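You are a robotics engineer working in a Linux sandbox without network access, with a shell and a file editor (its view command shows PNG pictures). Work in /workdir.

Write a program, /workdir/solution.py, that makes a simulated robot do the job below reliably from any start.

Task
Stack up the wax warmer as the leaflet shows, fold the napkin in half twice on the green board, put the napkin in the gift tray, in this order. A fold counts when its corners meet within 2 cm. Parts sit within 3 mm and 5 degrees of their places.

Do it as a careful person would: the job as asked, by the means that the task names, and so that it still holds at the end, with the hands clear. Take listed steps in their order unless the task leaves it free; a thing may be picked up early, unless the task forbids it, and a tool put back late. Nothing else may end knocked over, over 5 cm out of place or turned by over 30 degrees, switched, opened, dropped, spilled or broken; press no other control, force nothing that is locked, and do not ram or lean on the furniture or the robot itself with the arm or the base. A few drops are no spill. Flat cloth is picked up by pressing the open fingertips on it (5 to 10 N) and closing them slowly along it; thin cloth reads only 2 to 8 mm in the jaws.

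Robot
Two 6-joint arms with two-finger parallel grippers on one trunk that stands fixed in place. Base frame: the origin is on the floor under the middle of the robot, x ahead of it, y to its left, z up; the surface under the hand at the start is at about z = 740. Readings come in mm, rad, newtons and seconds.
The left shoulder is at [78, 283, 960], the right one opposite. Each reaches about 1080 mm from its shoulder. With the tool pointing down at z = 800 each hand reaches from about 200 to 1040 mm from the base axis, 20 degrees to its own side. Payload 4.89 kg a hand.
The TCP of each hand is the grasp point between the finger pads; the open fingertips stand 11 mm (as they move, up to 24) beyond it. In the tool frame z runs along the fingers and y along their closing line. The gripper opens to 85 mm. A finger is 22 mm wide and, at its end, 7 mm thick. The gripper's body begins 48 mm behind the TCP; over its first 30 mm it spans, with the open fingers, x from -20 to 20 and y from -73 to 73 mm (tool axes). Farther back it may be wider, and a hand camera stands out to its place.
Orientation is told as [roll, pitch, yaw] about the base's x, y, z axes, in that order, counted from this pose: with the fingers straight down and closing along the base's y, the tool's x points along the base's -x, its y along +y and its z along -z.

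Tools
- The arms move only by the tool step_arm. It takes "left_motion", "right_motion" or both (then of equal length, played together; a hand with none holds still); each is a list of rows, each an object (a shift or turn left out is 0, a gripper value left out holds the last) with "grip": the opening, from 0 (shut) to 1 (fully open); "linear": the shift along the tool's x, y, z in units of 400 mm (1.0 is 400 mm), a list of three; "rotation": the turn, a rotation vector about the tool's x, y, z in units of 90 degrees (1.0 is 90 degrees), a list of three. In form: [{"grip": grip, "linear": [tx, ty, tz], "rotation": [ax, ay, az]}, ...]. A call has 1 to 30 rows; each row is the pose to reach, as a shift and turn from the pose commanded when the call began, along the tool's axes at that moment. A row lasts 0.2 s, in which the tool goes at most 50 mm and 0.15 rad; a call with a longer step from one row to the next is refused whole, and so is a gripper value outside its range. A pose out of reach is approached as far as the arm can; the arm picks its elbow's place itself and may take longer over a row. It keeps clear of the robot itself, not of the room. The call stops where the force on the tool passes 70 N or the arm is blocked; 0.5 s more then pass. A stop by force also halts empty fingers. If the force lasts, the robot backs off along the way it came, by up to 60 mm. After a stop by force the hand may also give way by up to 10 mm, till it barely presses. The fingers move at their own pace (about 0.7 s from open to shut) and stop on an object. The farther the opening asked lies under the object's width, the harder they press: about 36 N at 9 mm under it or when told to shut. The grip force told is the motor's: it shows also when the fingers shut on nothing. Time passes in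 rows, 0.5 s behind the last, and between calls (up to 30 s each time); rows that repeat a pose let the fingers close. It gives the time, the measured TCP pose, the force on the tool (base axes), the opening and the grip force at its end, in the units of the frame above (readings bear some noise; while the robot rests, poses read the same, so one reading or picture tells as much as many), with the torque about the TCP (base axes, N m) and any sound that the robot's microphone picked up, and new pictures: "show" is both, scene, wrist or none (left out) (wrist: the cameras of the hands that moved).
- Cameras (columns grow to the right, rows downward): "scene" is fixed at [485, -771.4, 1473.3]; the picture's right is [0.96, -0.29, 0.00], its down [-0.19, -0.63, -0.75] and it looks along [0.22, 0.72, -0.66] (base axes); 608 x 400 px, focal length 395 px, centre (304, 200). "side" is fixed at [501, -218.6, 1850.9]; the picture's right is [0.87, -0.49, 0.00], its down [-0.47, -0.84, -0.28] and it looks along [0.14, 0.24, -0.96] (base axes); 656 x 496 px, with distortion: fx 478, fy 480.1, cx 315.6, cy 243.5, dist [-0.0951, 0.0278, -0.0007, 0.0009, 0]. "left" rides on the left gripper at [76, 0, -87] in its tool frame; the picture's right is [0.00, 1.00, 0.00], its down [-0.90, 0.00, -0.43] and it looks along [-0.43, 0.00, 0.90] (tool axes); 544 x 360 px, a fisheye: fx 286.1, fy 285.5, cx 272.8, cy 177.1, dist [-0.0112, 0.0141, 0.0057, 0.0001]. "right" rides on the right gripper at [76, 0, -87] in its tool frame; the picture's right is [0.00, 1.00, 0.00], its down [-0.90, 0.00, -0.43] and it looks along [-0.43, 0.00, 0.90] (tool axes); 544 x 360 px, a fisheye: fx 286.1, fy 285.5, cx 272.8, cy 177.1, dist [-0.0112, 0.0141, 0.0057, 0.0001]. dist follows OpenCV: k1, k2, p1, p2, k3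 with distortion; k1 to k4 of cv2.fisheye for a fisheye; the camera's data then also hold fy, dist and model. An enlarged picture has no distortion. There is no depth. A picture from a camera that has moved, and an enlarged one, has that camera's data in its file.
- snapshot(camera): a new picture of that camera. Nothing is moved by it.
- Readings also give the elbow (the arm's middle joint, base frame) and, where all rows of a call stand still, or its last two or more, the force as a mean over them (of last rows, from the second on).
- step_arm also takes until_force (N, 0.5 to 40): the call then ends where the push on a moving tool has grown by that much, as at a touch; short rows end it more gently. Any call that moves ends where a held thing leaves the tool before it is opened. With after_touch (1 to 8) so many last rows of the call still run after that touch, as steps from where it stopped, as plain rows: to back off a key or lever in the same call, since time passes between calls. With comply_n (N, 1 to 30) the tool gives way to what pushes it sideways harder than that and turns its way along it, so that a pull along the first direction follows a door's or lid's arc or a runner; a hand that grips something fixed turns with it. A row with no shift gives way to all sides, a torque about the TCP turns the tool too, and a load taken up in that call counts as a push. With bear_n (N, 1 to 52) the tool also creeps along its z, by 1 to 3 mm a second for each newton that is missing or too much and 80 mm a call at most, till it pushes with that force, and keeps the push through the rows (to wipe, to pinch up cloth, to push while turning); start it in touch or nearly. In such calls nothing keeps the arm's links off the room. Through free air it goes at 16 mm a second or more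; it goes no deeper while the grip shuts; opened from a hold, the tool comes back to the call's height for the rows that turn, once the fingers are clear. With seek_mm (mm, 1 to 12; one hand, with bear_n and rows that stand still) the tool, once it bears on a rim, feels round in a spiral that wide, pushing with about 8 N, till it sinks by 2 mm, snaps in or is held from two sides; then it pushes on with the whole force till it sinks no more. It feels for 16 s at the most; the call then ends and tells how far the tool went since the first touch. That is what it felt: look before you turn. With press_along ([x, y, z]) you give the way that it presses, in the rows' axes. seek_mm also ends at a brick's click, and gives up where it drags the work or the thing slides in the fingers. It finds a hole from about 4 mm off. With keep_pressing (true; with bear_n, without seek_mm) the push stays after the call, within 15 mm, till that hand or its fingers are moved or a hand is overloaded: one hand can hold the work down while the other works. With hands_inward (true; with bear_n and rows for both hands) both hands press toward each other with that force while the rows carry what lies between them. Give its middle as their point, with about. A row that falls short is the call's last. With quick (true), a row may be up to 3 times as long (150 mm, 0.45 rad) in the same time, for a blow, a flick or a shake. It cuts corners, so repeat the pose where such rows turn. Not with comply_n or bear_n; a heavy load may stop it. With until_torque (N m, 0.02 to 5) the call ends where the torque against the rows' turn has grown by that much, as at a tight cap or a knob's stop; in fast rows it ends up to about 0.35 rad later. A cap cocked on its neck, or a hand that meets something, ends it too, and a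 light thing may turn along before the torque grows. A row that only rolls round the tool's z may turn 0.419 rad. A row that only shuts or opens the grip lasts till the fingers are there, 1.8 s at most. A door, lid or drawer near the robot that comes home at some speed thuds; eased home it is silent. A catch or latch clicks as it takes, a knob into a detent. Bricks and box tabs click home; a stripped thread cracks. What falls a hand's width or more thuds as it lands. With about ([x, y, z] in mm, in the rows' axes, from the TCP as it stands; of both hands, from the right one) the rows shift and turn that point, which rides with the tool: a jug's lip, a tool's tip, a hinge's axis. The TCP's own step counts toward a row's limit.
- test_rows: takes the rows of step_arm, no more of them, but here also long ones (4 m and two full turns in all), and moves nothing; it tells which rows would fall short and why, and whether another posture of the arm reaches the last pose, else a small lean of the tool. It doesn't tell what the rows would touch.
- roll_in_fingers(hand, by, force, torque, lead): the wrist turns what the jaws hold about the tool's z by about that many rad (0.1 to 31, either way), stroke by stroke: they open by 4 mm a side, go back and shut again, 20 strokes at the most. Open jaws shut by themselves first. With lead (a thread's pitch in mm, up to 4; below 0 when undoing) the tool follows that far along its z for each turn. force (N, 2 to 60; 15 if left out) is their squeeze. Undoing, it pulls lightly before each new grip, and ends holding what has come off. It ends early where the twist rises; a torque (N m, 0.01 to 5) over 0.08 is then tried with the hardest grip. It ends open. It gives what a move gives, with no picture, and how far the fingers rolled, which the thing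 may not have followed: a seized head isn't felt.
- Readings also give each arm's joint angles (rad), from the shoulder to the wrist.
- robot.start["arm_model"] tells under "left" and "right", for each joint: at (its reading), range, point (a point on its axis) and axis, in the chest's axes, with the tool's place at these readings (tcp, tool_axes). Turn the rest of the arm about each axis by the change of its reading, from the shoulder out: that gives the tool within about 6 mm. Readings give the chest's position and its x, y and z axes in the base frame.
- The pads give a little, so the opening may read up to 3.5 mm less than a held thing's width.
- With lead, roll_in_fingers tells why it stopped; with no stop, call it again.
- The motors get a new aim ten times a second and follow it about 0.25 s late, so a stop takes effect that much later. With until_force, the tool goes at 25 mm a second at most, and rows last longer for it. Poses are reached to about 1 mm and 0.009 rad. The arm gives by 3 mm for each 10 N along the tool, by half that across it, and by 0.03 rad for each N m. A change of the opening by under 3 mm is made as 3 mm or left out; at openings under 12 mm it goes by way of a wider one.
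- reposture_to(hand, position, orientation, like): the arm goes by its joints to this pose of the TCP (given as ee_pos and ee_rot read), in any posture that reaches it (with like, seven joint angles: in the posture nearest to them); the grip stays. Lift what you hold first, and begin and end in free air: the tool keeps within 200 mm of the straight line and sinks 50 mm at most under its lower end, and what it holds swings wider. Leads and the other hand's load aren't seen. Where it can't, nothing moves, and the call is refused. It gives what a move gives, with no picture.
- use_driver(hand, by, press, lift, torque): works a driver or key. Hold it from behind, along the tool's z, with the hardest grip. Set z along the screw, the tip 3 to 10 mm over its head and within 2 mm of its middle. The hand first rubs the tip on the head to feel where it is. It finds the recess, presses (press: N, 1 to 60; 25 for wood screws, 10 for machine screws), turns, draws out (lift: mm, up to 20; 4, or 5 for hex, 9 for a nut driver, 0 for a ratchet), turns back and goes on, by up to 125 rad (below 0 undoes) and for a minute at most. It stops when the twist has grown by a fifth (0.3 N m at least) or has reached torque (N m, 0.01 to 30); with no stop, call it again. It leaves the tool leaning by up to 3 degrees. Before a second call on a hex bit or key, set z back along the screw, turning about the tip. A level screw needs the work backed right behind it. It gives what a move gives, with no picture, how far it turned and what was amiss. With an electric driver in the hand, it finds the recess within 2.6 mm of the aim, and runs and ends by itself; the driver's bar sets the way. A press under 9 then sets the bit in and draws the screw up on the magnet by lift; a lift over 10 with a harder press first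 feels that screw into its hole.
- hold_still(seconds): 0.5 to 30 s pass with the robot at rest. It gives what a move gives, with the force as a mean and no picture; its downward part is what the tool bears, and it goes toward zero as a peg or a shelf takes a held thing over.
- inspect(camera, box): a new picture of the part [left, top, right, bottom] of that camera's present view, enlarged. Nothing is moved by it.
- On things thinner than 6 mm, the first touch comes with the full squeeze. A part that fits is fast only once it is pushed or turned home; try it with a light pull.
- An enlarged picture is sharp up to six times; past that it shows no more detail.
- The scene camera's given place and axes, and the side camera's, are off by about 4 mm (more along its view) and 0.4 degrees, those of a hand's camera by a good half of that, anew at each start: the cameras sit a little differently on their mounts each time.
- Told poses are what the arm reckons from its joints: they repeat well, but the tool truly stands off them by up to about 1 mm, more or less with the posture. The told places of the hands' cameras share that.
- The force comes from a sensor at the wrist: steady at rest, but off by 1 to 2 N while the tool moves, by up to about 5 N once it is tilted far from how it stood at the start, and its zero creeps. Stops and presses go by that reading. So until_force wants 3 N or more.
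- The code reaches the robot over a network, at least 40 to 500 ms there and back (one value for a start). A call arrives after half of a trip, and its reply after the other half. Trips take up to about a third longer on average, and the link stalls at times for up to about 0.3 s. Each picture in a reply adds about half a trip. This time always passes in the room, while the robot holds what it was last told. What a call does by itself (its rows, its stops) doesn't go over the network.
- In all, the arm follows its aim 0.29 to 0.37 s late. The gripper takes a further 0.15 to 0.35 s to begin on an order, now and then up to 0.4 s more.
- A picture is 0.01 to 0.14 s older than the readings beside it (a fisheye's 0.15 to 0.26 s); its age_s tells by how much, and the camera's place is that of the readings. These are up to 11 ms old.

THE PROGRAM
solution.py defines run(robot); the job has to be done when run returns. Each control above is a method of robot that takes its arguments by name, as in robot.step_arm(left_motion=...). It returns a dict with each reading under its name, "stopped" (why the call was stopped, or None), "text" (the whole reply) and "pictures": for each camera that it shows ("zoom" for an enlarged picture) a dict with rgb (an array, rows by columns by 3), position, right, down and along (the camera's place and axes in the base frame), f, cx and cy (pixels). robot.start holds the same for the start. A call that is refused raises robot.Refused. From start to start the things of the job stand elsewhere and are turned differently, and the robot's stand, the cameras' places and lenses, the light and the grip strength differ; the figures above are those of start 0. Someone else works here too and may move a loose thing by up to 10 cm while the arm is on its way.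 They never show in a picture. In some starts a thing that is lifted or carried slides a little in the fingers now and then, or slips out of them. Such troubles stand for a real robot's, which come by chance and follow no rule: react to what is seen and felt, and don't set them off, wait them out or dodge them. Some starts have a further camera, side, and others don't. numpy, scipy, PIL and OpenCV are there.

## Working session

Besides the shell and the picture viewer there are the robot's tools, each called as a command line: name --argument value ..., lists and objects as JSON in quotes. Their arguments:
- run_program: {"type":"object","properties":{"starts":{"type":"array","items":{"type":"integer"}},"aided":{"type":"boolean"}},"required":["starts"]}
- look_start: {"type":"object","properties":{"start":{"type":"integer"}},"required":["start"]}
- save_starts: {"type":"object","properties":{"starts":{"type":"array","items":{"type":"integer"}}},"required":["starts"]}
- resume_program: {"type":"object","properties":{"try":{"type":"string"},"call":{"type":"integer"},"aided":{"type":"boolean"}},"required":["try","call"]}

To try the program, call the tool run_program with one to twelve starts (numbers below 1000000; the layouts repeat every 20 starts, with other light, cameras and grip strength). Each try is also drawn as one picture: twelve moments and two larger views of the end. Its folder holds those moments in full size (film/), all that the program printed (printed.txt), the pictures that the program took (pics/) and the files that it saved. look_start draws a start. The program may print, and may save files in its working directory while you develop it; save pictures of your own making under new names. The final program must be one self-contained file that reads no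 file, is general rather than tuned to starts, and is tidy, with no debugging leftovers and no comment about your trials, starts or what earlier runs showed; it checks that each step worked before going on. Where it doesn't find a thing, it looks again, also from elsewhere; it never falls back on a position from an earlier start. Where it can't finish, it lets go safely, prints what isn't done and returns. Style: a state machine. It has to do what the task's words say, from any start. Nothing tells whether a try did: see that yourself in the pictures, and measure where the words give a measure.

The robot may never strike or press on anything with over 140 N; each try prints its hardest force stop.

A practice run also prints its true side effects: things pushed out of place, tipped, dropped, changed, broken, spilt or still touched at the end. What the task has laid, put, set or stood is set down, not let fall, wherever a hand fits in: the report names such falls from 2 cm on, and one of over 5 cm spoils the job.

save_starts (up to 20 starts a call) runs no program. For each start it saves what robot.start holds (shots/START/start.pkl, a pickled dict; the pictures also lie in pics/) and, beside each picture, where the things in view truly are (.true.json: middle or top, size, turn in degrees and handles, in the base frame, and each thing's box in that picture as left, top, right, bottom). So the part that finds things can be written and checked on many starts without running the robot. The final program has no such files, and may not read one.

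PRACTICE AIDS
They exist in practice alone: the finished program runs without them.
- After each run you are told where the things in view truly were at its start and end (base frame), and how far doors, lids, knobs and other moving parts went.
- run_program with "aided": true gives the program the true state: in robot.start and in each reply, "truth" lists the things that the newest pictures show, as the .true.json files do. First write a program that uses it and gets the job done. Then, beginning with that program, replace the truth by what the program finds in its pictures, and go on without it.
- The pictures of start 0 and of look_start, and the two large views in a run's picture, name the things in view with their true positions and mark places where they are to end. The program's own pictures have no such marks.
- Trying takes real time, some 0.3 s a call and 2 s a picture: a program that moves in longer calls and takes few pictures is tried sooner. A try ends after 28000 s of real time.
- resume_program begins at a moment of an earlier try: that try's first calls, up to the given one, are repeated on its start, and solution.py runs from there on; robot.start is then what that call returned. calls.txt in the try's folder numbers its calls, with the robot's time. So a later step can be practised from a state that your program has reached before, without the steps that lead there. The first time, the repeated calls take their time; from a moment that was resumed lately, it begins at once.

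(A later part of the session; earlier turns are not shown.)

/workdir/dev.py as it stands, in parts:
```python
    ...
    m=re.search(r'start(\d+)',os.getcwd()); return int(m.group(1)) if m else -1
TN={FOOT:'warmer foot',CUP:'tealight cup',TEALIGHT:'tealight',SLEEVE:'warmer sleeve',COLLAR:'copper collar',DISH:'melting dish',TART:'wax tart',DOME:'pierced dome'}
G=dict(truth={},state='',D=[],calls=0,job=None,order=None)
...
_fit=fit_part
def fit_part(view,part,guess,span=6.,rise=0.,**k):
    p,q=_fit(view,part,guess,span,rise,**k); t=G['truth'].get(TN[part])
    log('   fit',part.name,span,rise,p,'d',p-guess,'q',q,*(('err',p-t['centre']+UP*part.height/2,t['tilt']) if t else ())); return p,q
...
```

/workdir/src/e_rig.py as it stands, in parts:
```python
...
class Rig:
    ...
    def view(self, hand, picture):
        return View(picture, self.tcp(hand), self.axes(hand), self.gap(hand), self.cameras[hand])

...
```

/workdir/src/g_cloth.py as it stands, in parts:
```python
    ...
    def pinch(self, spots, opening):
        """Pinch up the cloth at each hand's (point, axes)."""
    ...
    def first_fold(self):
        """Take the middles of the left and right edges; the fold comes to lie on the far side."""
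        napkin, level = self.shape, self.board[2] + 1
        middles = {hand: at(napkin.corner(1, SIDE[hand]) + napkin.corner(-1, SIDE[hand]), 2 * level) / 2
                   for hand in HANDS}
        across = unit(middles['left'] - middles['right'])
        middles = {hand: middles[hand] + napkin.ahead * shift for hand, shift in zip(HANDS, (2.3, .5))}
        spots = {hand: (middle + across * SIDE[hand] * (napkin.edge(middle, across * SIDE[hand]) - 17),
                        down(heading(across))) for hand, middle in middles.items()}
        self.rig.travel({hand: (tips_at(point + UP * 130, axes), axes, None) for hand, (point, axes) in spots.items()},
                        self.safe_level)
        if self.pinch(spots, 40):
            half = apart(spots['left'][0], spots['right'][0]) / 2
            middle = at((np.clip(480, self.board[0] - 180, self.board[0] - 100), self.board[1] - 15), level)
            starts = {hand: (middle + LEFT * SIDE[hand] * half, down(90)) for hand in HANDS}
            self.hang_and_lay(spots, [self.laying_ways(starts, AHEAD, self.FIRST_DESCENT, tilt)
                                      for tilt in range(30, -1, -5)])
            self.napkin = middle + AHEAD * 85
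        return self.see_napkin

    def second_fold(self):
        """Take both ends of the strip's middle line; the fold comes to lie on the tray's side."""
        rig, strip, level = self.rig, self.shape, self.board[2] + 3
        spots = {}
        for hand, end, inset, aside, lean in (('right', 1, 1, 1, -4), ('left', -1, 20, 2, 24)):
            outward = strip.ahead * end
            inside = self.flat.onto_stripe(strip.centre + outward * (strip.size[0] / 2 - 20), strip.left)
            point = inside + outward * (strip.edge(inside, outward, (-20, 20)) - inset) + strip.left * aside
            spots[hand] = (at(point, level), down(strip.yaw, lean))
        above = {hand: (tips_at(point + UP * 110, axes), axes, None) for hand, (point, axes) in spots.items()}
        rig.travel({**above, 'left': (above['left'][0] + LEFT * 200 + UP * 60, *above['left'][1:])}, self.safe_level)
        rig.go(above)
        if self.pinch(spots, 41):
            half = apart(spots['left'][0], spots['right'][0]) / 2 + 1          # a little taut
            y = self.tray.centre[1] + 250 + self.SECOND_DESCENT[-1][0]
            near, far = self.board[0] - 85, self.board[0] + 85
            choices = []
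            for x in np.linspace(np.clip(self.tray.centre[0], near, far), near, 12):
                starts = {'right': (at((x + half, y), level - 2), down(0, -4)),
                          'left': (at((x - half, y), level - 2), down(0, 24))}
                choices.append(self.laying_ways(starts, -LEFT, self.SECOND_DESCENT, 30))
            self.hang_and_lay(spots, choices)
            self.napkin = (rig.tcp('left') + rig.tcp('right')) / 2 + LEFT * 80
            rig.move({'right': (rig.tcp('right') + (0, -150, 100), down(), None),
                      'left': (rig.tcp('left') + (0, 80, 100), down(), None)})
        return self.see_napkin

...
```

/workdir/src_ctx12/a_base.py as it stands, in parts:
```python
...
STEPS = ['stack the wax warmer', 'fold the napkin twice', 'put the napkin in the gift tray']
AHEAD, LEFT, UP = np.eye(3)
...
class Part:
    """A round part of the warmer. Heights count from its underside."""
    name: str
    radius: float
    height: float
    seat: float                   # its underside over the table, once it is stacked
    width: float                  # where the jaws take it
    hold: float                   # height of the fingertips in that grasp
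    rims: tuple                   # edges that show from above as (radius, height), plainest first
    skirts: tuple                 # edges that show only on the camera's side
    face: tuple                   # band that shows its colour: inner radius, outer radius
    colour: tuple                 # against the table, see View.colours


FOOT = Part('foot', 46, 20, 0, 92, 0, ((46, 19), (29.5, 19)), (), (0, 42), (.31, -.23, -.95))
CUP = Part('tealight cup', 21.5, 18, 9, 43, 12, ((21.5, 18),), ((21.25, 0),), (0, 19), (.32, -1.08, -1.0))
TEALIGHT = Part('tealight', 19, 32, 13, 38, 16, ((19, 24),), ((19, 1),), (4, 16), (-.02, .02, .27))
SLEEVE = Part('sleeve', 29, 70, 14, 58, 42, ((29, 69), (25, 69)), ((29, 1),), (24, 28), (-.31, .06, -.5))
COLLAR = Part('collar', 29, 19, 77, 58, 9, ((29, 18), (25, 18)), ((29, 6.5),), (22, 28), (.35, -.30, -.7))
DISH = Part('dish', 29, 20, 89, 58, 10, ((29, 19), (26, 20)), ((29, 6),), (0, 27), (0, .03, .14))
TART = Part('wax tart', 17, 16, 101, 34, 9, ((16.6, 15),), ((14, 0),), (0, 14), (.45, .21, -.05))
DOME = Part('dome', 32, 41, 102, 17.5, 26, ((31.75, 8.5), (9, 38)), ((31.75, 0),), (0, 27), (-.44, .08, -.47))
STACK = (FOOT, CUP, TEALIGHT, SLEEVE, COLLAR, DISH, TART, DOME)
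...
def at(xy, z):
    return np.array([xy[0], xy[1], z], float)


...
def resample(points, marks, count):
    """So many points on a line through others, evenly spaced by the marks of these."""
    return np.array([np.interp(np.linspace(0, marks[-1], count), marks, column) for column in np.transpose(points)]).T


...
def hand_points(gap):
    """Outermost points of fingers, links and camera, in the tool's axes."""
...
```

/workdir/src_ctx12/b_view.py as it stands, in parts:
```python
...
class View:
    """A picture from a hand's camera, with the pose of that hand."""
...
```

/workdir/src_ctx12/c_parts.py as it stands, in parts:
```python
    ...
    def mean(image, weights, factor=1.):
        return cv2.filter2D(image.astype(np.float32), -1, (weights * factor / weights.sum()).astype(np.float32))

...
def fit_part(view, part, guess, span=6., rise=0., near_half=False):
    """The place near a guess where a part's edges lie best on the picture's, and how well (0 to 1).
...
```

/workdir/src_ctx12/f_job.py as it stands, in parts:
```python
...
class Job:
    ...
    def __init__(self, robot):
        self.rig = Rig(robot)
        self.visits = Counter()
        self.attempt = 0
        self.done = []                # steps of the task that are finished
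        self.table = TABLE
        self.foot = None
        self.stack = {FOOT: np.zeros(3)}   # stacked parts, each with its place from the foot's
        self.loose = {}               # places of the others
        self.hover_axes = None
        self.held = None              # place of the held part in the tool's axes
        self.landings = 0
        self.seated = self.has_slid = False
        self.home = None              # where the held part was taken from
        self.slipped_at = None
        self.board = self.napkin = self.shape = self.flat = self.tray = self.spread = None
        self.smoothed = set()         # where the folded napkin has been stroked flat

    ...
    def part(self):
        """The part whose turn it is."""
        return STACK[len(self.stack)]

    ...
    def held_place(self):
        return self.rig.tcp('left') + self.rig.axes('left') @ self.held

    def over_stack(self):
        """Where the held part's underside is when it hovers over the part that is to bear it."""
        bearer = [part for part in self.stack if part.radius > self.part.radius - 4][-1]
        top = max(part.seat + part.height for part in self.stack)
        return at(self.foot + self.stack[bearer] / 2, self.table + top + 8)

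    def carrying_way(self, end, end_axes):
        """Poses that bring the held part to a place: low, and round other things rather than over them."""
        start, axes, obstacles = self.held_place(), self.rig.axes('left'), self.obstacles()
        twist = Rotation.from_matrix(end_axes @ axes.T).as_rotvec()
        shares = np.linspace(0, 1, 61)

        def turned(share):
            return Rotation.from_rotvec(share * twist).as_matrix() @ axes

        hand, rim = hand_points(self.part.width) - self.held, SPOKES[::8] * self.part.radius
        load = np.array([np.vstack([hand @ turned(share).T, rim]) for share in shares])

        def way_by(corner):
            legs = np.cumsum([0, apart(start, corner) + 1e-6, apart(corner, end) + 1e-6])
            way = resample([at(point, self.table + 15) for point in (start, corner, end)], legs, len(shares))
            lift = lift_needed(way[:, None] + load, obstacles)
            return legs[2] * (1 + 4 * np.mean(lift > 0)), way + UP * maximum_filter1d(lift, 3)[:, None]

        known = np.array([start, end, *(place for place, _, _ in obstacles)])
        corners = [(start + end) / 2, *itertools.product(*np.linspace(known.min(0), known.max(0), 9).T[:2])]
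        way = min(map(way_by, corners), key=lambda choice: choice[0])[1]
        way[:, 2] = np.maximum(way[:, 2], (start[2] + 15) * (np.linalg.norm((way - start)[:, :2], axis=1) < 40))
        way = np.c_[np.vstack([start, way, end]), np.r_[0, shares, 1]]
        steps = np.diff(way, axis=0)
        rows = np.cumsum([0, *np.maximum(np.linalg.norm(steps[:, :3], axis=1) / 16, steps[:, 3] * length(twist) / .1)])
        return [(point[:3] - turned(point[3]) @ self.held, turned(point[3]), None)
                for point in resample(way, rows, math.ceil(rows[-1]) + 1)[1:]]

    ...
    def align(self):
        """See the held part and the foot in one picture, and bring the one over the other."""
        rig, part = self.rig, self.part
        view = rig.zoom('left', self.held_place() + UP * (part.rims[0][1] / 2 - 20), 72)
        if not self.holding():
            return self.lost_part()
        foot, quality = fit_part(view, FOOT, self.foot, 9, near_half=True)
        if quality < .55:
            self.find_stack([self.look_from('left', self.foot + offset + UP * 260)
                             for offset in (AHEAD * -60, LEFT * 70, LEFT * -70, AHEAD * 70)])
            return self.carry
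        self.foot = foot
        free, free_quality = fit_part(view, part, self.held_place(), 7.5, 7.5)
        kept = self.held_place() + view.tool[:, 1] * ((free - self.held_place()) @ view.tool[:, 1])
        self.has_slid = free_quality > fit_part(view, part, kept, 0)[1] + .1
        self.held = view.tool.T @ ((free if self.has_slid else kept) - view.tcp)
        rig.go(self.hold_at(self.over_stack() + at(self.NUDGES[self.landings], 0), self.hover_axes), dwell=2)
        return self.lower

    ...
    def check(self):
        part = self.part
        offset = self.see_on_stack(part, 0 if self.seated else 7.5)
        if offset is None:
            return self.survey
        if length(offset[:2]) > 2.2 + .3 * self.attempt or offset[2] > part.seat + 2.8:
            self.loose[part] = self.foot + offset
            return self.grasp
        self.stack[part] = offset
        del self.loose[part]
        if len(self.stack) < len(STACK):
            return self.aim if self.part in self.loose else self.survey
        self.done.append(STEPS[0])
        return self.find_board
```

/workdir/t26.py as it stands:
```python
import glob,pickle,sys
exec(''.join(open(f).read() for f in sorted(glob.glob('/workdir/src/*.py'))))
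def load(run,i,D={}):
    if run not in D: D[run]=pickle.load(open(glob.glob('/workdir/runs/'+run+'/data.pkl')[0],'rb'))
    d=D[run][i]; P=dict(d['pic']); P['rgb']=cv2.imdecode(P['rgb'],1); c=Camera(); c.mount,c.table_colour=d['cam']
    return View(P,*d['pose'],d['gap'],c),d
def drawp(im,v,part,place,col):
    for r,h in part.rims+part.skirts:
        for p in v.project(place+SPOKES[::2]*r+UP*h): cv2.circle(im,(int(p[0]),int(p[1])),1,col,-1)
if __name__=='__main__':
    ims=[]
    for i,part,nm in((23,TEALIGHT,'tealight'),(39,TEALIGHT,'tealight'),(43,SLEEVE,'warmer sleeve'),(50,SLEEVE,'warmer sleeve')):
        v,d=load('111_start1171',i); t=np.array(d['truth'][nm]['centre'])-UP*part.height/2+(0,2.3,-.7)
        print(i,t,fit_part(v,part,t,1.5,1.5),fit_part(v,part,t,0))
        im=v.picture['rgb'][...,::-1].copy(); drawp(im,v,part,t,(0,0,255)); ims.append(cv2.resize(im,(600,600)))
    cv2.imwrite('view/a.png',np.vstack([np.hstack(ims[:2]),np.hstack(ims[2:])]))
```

```bash
cd /workdir; cat > t27.py <<'E'
import glob,re,sys,numpy as np,ast
def err(n):
    out=[]
    for f in glob.glob('runs/*_start%d/log.txt'%n):
        s=open(f).read(); M=re.findall(r'mount \(.*?\) \(.*?\) \((.*?)\)',s); F=re.findall(r'fit foot 9 9 \((.*?)\) .* err \((.*?)\)',s)
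        if M and F:
            v=lambda t:np.array([float(x) for x in t.split(',')]); out.append(v(M[-1])-(v(F[-1][0])-v(F[-1][1])))
    return np.mean(out,0)[:2]
rows=[]
for r in sys.argv[1:]:
    for f in sorted(glob.glob('runs/%s_*/log.txt'%r)):
        s=open(f).read(); n=int(f.split('start')[1][:4]); V=re.findall(r'VAR \d (\{.*\})',s); V=ast.literal_eval(V[0]) if V else {}
        if int(r)>=111: V={**dict(FI=1,FY=1,FO=41),**V}
        e=err(n); G=re.findall(r'GAP (.*)',s); R=re.findall(r'REL (?:see|che) (.*) max (\d+)',s)
        fy=V.get('FY',1.5 if int(r)>=109 else 0); fi=V.get('FI',8)
        rows.append((fi,fy+e[1],'%s %d FI%d(%.1f) FO%d FY%.1f eff %.1f %s g%s %s'%(r,n,fi,fi-e[0],V.get('FO',42),fy,fy+e[1],{k:v for k,v in V.items() if k not in('FI','FY','FO')} or '',G[1:2],' | '.join('%s=%s'%(a.replace(' ',''),b) for a,b in R[:2]))))
for r in sorted(rows,key=lambda r:(r[0]>5,r[1])): print(r[2])
E
python t27.py 106 107 108 109 110 111
```

```text
110 1140 FI3(3.2) FO38 FY-3.0 eff -5.2  g['1.70 4.80'] (-7,0)(48,-6)(41,-17)=55
110 1145 FI3(3.8) FO46 FY-1.5 eff -2.8  g['4.00 4.40'] (-12,0)(17,-2)(19,-13)=34 | (-9,0)(11,-1)(10,-11)=22
110 1159 FI-1(1.4) FO42 FY-3.0 eff -2.3  g['2.00 4.80'] (-12,2)(5,-1)(-4,-9)=17 | (-10,1)(2,0)(-7,-6)=12
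110 1141 FI-1(0.1) FO42 FY-1.5 eff -1.7  g['2.10 4.80'] (-12,0)(6,0)(-3,-10)=18 | (-10,-1)(4,1)(-5,-7)=14
110 1143 FI3(1.8) FO38 FY-1.5 eff -0.9  g['2.00 2.70'] (-13,-4)(2,-7)(-6,-16)=17 | (-10,-2)(-2,-4)(-10,-12)=16
109 1159 FI3(5.4) FO38 FY-1.5 eff -0.8  g['4.10 5.10'] (-12,-2)(8,-2)(-4,-16)=20 | (-10,0)(4,0)(-8,-11)=16
111 1167 FI1(1.1) FO41 FY1.0 eff -0.8  g['2.00 2.50'] (-12,-1)(5,-4)(-2,-12)=17 | (-9,0)(2,-1)(-6,-7)=11
110 1154 FI3(3.0) FO46 FY-1.5 eff -0.6  g['8.80 3.60'] (-10,1)(15,-5)(14,-25)=35 | (-7,2)(6,-2)(0,-20)=23
111 1162 FI1(-1.1) FO41 FY1.0 eff 0.3  g['1.90 5.70'] (-10,0)(5,-5)(-4,-13)=16 | (-8,0)(1,-2)(-8,-10)=13
111 1170 FI1(-0.7) FO41 FY1.0 eff 0.6  g['4.00 6.40'] (-11,0)(8,-1)(-3,-10)=19 | (-10,1)(4,1)(-6,-6)=14
111 1161 FI1(-1.2) FO41 FY1.0 eff 0.9  g['2.50 6.80'] (-15,-3)(4,-4)(-6,-15)=19 | (-9,-1)(3,-1)(-8,-11)=15
111 1160 FI1(0.7) FO41 FY1.0 eff 1.2  g['2.30 2.90'] (-11,-3)(6,-3)(-2,-13)=17 | (-8,-1)(2,-1)(-6,-9)=11
111 1165 FI1(0.6) FO41 FY1.0 eff 1.2  g['3.60 5.60'] (-9,1)(8,0)(-1,-9)=17 | (-8,1)(4,1)(-5,-6)=12
111 1163 FI1(3.4) FO41 FY1.0 eff 1.7  g['2.20 5.90'] (-12,0)(6,-1)(-4,-11)=18 | (-9,0)(4,0)(-7,-7)=13
111 1169 FI1(0.5) FO41 FY1.0 eff 1.8  g['1.20 3.60'] (-8,-3)(0,0)(-8,-14)=16 | (-3,-6)(-11,4)(-22,-9)=24
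111 1166 FI1(0.1) FO41 FY1.0 eff 2.0  g['1.90 6.70'] (3,0)(13,-5)(10,-20)=22 | (10,-2)(6,-5)(1,-20)=20
111 1168 FI1(1.8) FO41 FY1.0 eff 2.0  g['2.10 5.10'] (-13,-2)(8,-1)(-5,-13)=21 | (-11,-2)(6,0)(-7,-9)=17
111 1171 FI1(0.8) FO41 FY1.0 eff 2.9  g['1.90 2.40'] (-11,-4)(9,-3)(1,-14)=20 | (-8,-2)(4,-1)(-4,-10)=12
111 1164 FI1(0.8) FO41 FY1.0 eff 2.9  g['3.60 2.90'] (-13,-2)(3,-6)(-4,-14)=16 | (-9,-2)(0,-3)(-7,-11)=13
109 1152 FI3(4.1) FO38 FY4.5 eff 3.7  g['4.50 6.00'] (-9,-1)(9,-1)(-2,-13)=18 | (-10,-1)(6,1)(-6,-9)=16
110 1158 FI3(2.3) FO38 FY6.0 eff 4.3  g['fail'] 
110 1152 FI-1(0.1) FO42 FY6.0 eff 5.2  g['4.50 4.80'] (-15,-18)(-2,-2)(38,-1)=56 | (-15,-13)(-4,-3)(15,-13)=30
110 1150 FI3(1.8) FO46 FY7.0 eff 6.2  g['fail'] (-11,1)(-13,-14)(-18,-19)=26 | (-1,-2)(-20,-8)(-25,-12)=28
110 1148 FI-1(-2.8) FO42 FY7.0 eff 6.7  g['fail'] (-25,-11)(-13,-4)(-32,-24)=40 | (-21,-8)(-19,1)(-44,-19)=48
110 1147 FI3(3.4) FO38 FY7.0 eff 7.8  g['7.30 6.00'] (-8,2)(-1,-3)(-4,-20)=22 | (-7,-5)(-16,8)(-21,-8)=22
110 1155 FI3(3.6) FO46 FY7.0 eff 8.5  g['5.50 3.10'] (-7,2)(6,-1)(-7,-11)=16 | (-6,1)(4,0)(-9,-8)=15
109 1140 FI8(8.2) FO34 FY-1.5 eff -3.8  g['fail'] (-14,-4)(9,-10)(-18,-48)=51 | (-6,1)(2,-5)(-31,-32)=45
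109 1145 FI30(30.8) FO42 FY-1.5 eff -2.8  g['4.80 2.00'] 
106 1140 FI8(8.2) FO42 FY0.0 eff -2.2  g['5.30 5.30'] (-8,1)(37,-10)(29,-14)=46 | (-7,1)(31,-8)(23,-12)=39
107 1140 FI8(8.2) FO42 FY0.0 eff -2.2  g[] 
108 1140 FI8(8.2) FO42 FY0.0 eff -2.2  g['4.10 4.80'] (-11,-1)(8,-2)(-3,-11)=19 | (-10,-1)(4,0)(-7,-8)=14
108 1158 FI8(7.3) FO42 FY0.0 eff -1.7  g['5.20 5.60'] (-4,1)(18,-4)(5,-15)=23 | (-3,0)(-2,4)(-21,-8)=22
109 1141 FI8(9.1) FO42 FY-1.5 eff -1.7 {'PF': 4.0} g['2.50 5.10'] (-10,1)(7,-3)(-3,-12)=17 | (-9,0)(3,-1)(-7,-8)=12
106 1142 FI8(6.3) FO42 FY0.0 eff -1.4  g['2.40 4.80'] (-10,-1)(11,-2)(-2,-15)=21 | (-10,-2)(6,0)(-6,-11)=16
106 1145 FI8(8.8) FO42 FY0.0 eff -1.2  g['2.30 4.00'] (-12,-2)(6,-4)(-4,-13)=18 | (-10,-1)(2,-1)(-8,-9)=13
108 1145 FI8(8.8) FO42 FY0.0 eff -1.2  g['2.30 4.00'] (-8,3)(23,-6)(17,-19)=33 | (-8,2)(14,-3)(5,-14)=23
109 1143 FI8(6.8) FO34 FY-1.5 eff -0.9  g['6.60 2.70'] (-12,0)(-3,-3)(8,-26)=33 | (-8,1)(-3,-3)(6,-26)=30
106 1149 FI8(6.1) FO42 FY0.0 eff -0.9  g['2.90 3.60'] (-11,-2)(8,-4)(-3,-14)=19 | (-10,-2)(5,-1)(-6,-10)=15
106 1151 FI8(6.5) FO42 FY0.0 eff -0.9  g['2.40 4.80'] (-14,-2)(9,-3)(-4,-14)=23 | (-10,-1)(5,0)(-7,-9)=15
108 1150 FI8(6.8) FO42 FY0.0 eff -0.8  g['1.50 4.80'] (-7,1)(18,-2)(1,-14)=25 | (-8,0)(-3,6)(-24,-6)=25
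108 1152 FI8(9.1) FO42 FY0.0 eff -0.8  g['4.00 6.00'] (-9,0)(9,-2)(-4,-13)=18 | (-10,0)(6,0)(-10,-10)=19
109 1154 FI8(8.0) FO50 FY-1.5 eff -0.6  g['10.00 6.00'] (-11,0)(13,-3)(14,-20)=32 | (-8,1)(8,-1)(6,-17)=23
108 1148 FI8(6.2) FO42 FY0.0 eff -0.3  g['2.40 5.10'] (-9,0)(10,-2)(-2,-12)=19 | (-7,0)(6,0)(-6,-9)=15
108 1141 FI8(9.1) FO42 FY0.0 eff -0.2  g['4.80 4.80'] (-12,-5)(7,-3)(-5,-15)=19 | (-10,-2)(5,0)(-7,-10)=16
106 1146 FI8(6.7) FO42 FY0.0 eff 0.4  g['4.90 5.20'] (-14,-3)(8,-3)(-5,-14)=22 | (-11,-1)(5,0)(-8,-8)=16
106 1143 FI8(6.8) FO42 FY0.0 eff 0.6  g['2.30 5.90'] (-13,-3)(6,-4)(-4,-14)=19 | (-9,-1)(3,-1)(-7,-10)=13
108 1143 FI8(6.8) FO42 FY0.0 eff 0.6  g['2.30 2.70'] (-11,-3)(13,-5)(31,-22)=46 | (-10,-1)(-1,2)(9,-11)=21
108 1159 FI8(10.4) FO42 FY0.0 eff 0.7  g['4.10 5.10'] (-11,-2)(7,-3)(-6,-15)=18 | (-10,0)(4,0)(-15,-13)=23
108 1147 FI8(8.4) FO42 FY0.0 eff 0.8  g['1.60 6.50'] (-6,1)(14,-2)(0,-15)=20 | (-5,3)(-1,4)(-22,-8)=24
106 1154 FI8(8.0) FO42 FY0.0 eff 0.9  g['7.50 5.20'] (-9,-1)(28,-7)(19,-16)=37 | (-7,2)(20,-3)(10,-11)=27
108 1154 FI8(8.0) FO42 FY0.0 eff 0.9  g['5.20 5.20'] (-10,-1)(7,-3)(-6,-13)=17 | (-9,0)(4,0)(-9,-8)=15
108 1155 FI8(8.6) FO42 FY0.0 eff 1.5  g['6.50 2.90'] (-10,1)(-9,0)(-13,-12)=18 | (-7,1)(-13,3)(-18,-9)=20
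109 1158 FI8(7.3) FO50 FY4.5 eff 2.8  g['2.00 6.40'] (-14,-3)(4,-3)(-3,-17)=18 | (-8,0)(1,-1)(-6,-14)=15
109 1150 FI8(6.8) FO34 FY4.5 eff 3.7  g['4.40 4.80'] (-11,0)(7,-3)(-3,-10)=18 | (-8,1)(4,-1)(-7,-7)=13
109 1148 FI8(6.2) FO42 FY4.5 eff 4.2 {'PF': 4.0} g['3.50 5.10'] (-12,-2)(8,-2)(-3,-11)=20 | (-8,0)(4,0)(-7,-8)=14
109 1147 FI8(8.4) FO34 FY4.5 eff 5.3  g['1.60 5.20'] (-9,0)(19,-2)(6,-14)=28 | (-6,-3)(-1,4)(-16,-7)=19
109 1155 FI30(30.6) FO42 FY4.5 eff 6.0  g['4.80 4.30'] (-14,-3)(3,-1)(0,-16)=19 | (-8,3)(-1,2)(-5,-11)=14
```

```bash
cd /workdir; python - <<'E'
p='src/a_base.py'; s=open(p).read()
s=s.replace("""    colour: tuple                 # against the table, see View.colours
""","""    colour: tuple                 # against the table, see View.colours

    @property
    def sag(self):
        \"\"\"Extra room to leave under it when it is carried, in case it slides down in the fingers.\"\"\"
        return (self.height - self.hold) / 2
""")
open(p,'w').write(s)
p='src/f_job.py'; s=open(p).read()
s=s.replace("return at(self.foot + self.stack[bearer] / 2, self.table + top + 8)","return at(self.foot + self.stack[bearer] / 2, self.table + top + 8 + self.part.sag)")
s=s.replace("hand, rim = hand_points(self.part.width) - self.held, SPOKES[::8] * self.part.radius\n","hand, rim = hand_points(self.part.width) - self.held, SPOKES[::8] * self.part.radius - UP * self.part.sag\n        low = self.table + 15 + self.part.sag\n")
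s=s.replace("way = resample([at(point, self.table + 15) for point in (start, corner, end)], legs, len(shares))","way = resample([at(point, low) for point in (start, corner, end)], legs, len(shares))")
s=s.replace("""        free, free_quality = fit_part(view, part, self.held_place(), 7.5, 7.5)
""","""        free, free_quality = max((fit_part(view, part, self.held_place() - UP * slide, 4.5, 1.5)
                                  for slide in np.arange(0, part.sag + 9, 4)), key=lambda fit: fit[1])
""")
s=s.replace("""        self.held = view.tool.T @ ((free if self.has_slid else kept) - view.tcp)
""","""        self.held = view.tool.T @ ((free if self.has_slid else kept) - view.tcp)
        self.off_centre.append(self.held[1])
""")
s=s.replace("""        self.landings = 0
        self.seated =""","""        self.off_centre = []          # how far to one side of the jaws' middle the held parts seemed to be
        self.landings = 0
        self.seated =""")
s=s.replace("""        self.done.append(STEPS[0])
""","""        self.done.append(STEPS[0])
        self.rig.cameras['left'].mount[1] -= np.median(self.off_centre)
""")
open(p,'w').write(s)
p='src/g_cloth.py'; s=open(p).read()
s=s.replace("(('right', 1, 1, 1, -4),","(('right', 1, 2, 0, -4),").replace("self.pinch(spots, 41)","self.pinch(spots, 40)")
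open(p,'w').write(s)
E
cat > t28.py <<'E'
from t26 import *
import time
TN={CUP:'tealight cup',TEALIGHT:'tealight',SLEEVE:'warmer sleeve',COLLAR:'copper collar',DISH:'melting dish',TART:'wax tart',DOME:'pierced dome'}
import re
for run in sorted(glob.glob('runs/111_*')):
    run=run[5:]; L=open('runs/'+run+'/log.txt').read().split('\n'); v,d=load(run,0); D=load.__defaults__[0][run]
    idx=[i for i,d in enumerate(D) if d['tag'].startswith('align')]
    ex=[]
    for l in L:
        r=re.match(r'\s+fit .* 7.50 7.50 \((.*?)\) d \((.*?)\) q',l)
        if r: a,b=(np.array([float(x) for x in g.split(',')]) for g in r.groups()); ex.append(a-b)
    out=[]
    for i,e in zip(idx,ex):
        v,d=load(run,i); part=[p for p in STACK if 'align '+p.name==d['tag']][0]
        t0=time.time()
        free,q=max((fit_part(v,part,e-UP*s,4.5,1.5) for s in np.arange(0,part.sag+9,4)),key=lambda f:f[1])
        kept=e+v.tool[:,1]*((free-e)@v.tool[:,1]); kq=fit_part(v,part,kept,0)[1]
        t=np.array(d['truth'][TN[part]]['centre'])-UP*part.height/2
        out.append('%s%s %s y%.1f %+.2f'%('*' if q>kq+.1 else '',part.name[-4:],np.round(free-t).astype(int).tolist(),(v.tool.T@(free-v.tcp))[1],q-kq))
    print(run[-4:],' | '.join(out).replace(', ',','),'%.1fs'%(time.time()-t0)); del load.__defaults__[0][run]
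E
python t28.py
```

```text
1160  cup [2,1,0] y1.0 +0.00 | ight [1,0,-2] y1.2 +0.01 | eeve [2,0,0] y0.9 -0.00 | llar [2,0,0] y1.0 +0.01 | dish [1,0,1] y1.3 +0.03 | tart [0,0,1] y1.0 -0.00 | dome [1,1,0] y1.3 +0.00 0.9s
1161  cup [2,0,0] y0.1 +0.00 | ight [1,0,-1] y0.2 +0.00 | eeve [1,0,0] y0.2 +0.01 | llar [1,0,1] y-0.3 +0.04 | dish [2,0,0] y0.1 +0.02 | tart [1,0,-1] y0.2 +0.00 | dome [3,0,-3] y-0.0 +0.02 1.6s
1162  cup [1,-1,0] y-0.9 +0.00 | ight [2,0,-1] y-0.4 +0.00 | eeve [2,0,1] y-0.5 +0.03 | llar [1,-1,1] y-0.9 +0.02 | dish [1,0,1] y-0.4 +0.08 | tart [3,-2,-1] y-1.8 -0.05 | dome [3,-1,-1] y-1.0 -0.00 0.7s
1163  cup [-3,1,1] y0.1 +0.01 | ight [-2,1,-1] y0.5 +0.00 | eeve [-2,0,1] y0.5 +0.07 | llar [-1,0,-2] y-0.0 -0.03 | *dish [-2,1,1] y0.4 +0.13 | tart [-2,1,1] y0.4 +0.01 | dome [-2,0,0] y0.1 +0.01 1.0s
1164  cup [-1,2,1] y1.5 +0.01 | ight [0,1,-1] y1.5 -0.00 | eeve [0,2,1] y1.7 +0.05 | llar [0,2,1] y1.9 +0.02 | dish [0,2,1] y1.6 +0.06 | tart [4,2,-5] y2.3 -0.02 | dome [1,1,-3] y1.7 +0.01 1.8s
1165  cup [0,-1,1] y-0.3 +0.02 | ight [1,0,-2] y-0.8 +0.00 | eeve [0,0,0] y-0.3 +0.02 | llar [1,-1,0] y-0.5 +0.00 | dish [1,-1,0] y-0.8 +0.02 | tart [5,0,-5] y-0.9 +0.00 | dome [1,0,-1] y-1.0 +0.00 0.8s
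1166  cup [2,1,-1] y1.0 -0.00 | ight [1,1,-3] y1.3 +0.04 | eeve [1,2,0] y1.2 +0.02 | llar [1,2,0] y1.2 -0.01 | dish [1,1,-1] y1.3 +0.02 | tart [3,3,-2] y2.7 -0.04 | dome [1,1,-1] y1.6 +0.00 1.0s
1167  cup [-1,-2,0] y-1.0 +0.00 | ight [0,-2,-2] y-1.6 -0.00 | eeve [0,-2,0] y-1.3 +0.01 | llar [0,-2,0] y-1.3 +0.00 | dish [0,-1,0] y-0.8 +0.06 | tart [0,-2,0] y-1.3 +0.00 | dome [0,-1,-1] y-1.1 +0.03 0.8s
1168  cup [-1,0,-1] y1.0 +0.00 | ight [-1,1,-2] y0.7 +0.02 | eeve [-2,1,-1] y0.8 +0.03 | llar [-1,1,1] y0.5 +0.02 | dish [-1,0,-1] y0.9 +0.02 | tart [-1,1,0] y1.0 -0.00 | dome [-1,1,-1] y1.0 -0.00 1.1s
1169  cup [1,1,0] y1.4 +0.00 | ight [1,2,-2] y1.8 +0.02 | eeve [1,1,0] y0.8 +0.01 | llar [1,1,-1] y1.4 -0.01 | dish [0,1,0] y1.6 +0.02 | tart [0,1,0] y1.1 -0.01 | dome [1,1,-1] y1.1 +0.01 0.9s
1170  cup [1,-1,0] y-0.9 +0.03 | ight [1,-1,-1] y-1.1 +0.00 | eeve [1,-1,0] y-1.6 +0.02 | llar [2,-1,0] y-1.0 +0.03 | dish [1,-1,0] y-1.2 +0.06 | tart [1,-1,0] y-0.8 +0.02 | dome [3,-1,-4] y-1.2 +0.03 1.0s
1171 * cup [1,2,-1] y2.0 +0.16 | *ight [1,2,-2] y2.1 +0.22 | *ight [1,3,-2] y2.4 +0.16 | *ight [1,3,-2] y2.1 +0.13 | *ight [1,3,-3] y2.3 +0.16 | *ight [-14,3,-10] y2.4 +0.11 | ight [1,2,-2] y2.3 +0.02 | *eeve [-3,5,3] y4.7 +0.35 | eeve [-2,4,1] y3.0 +0.04 | eeve [0,3,-1] y1.5 +0.08 | *eeve [0,3,-1] y1.8 +0.11 | eeve [-2,4,2] y3.4 +0.07 | eeve [0,2,-1] y2.1 +0.01 | llar [1,3,-1] y2.4 -0.01 | dish [2,2,-1] y1.8 -0.03 | tart [1,2,-2] y1.9 -0.02 | dome [0,3,-1] y2.1 +0.00 | dome [1,2,-3] y2.0 +0.05 1.3s
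```

```bash
cd /workdir; cat src/*.py | awk 'length>120{print FILENAME": "length": "$0}'; cat src/*.py > /tmp/b.py; python - <<'E'
import ast,re
s=open('/tmp/b.py').read(); t=ast.parse(s)
names=[n.name for n in ast.walk(t) if isinstance(n,(ast.FunctionDef,ast.ClassDef))]+re.findall(r'self\.(\w+)',s)+re.findall(r'^([A-Z_]+) =',s,re.M)
print([n for n in set(names) if len(re.findall(r'\b%s\b'%n,s))<2])
E
sed -i "s/fit_part(view,part,guess,span=6.,rise=0.,\*\*k):/fit_part(view,part,guess,span=6.,rise=0.,**k):/" dev.py
```

```text
[]
```

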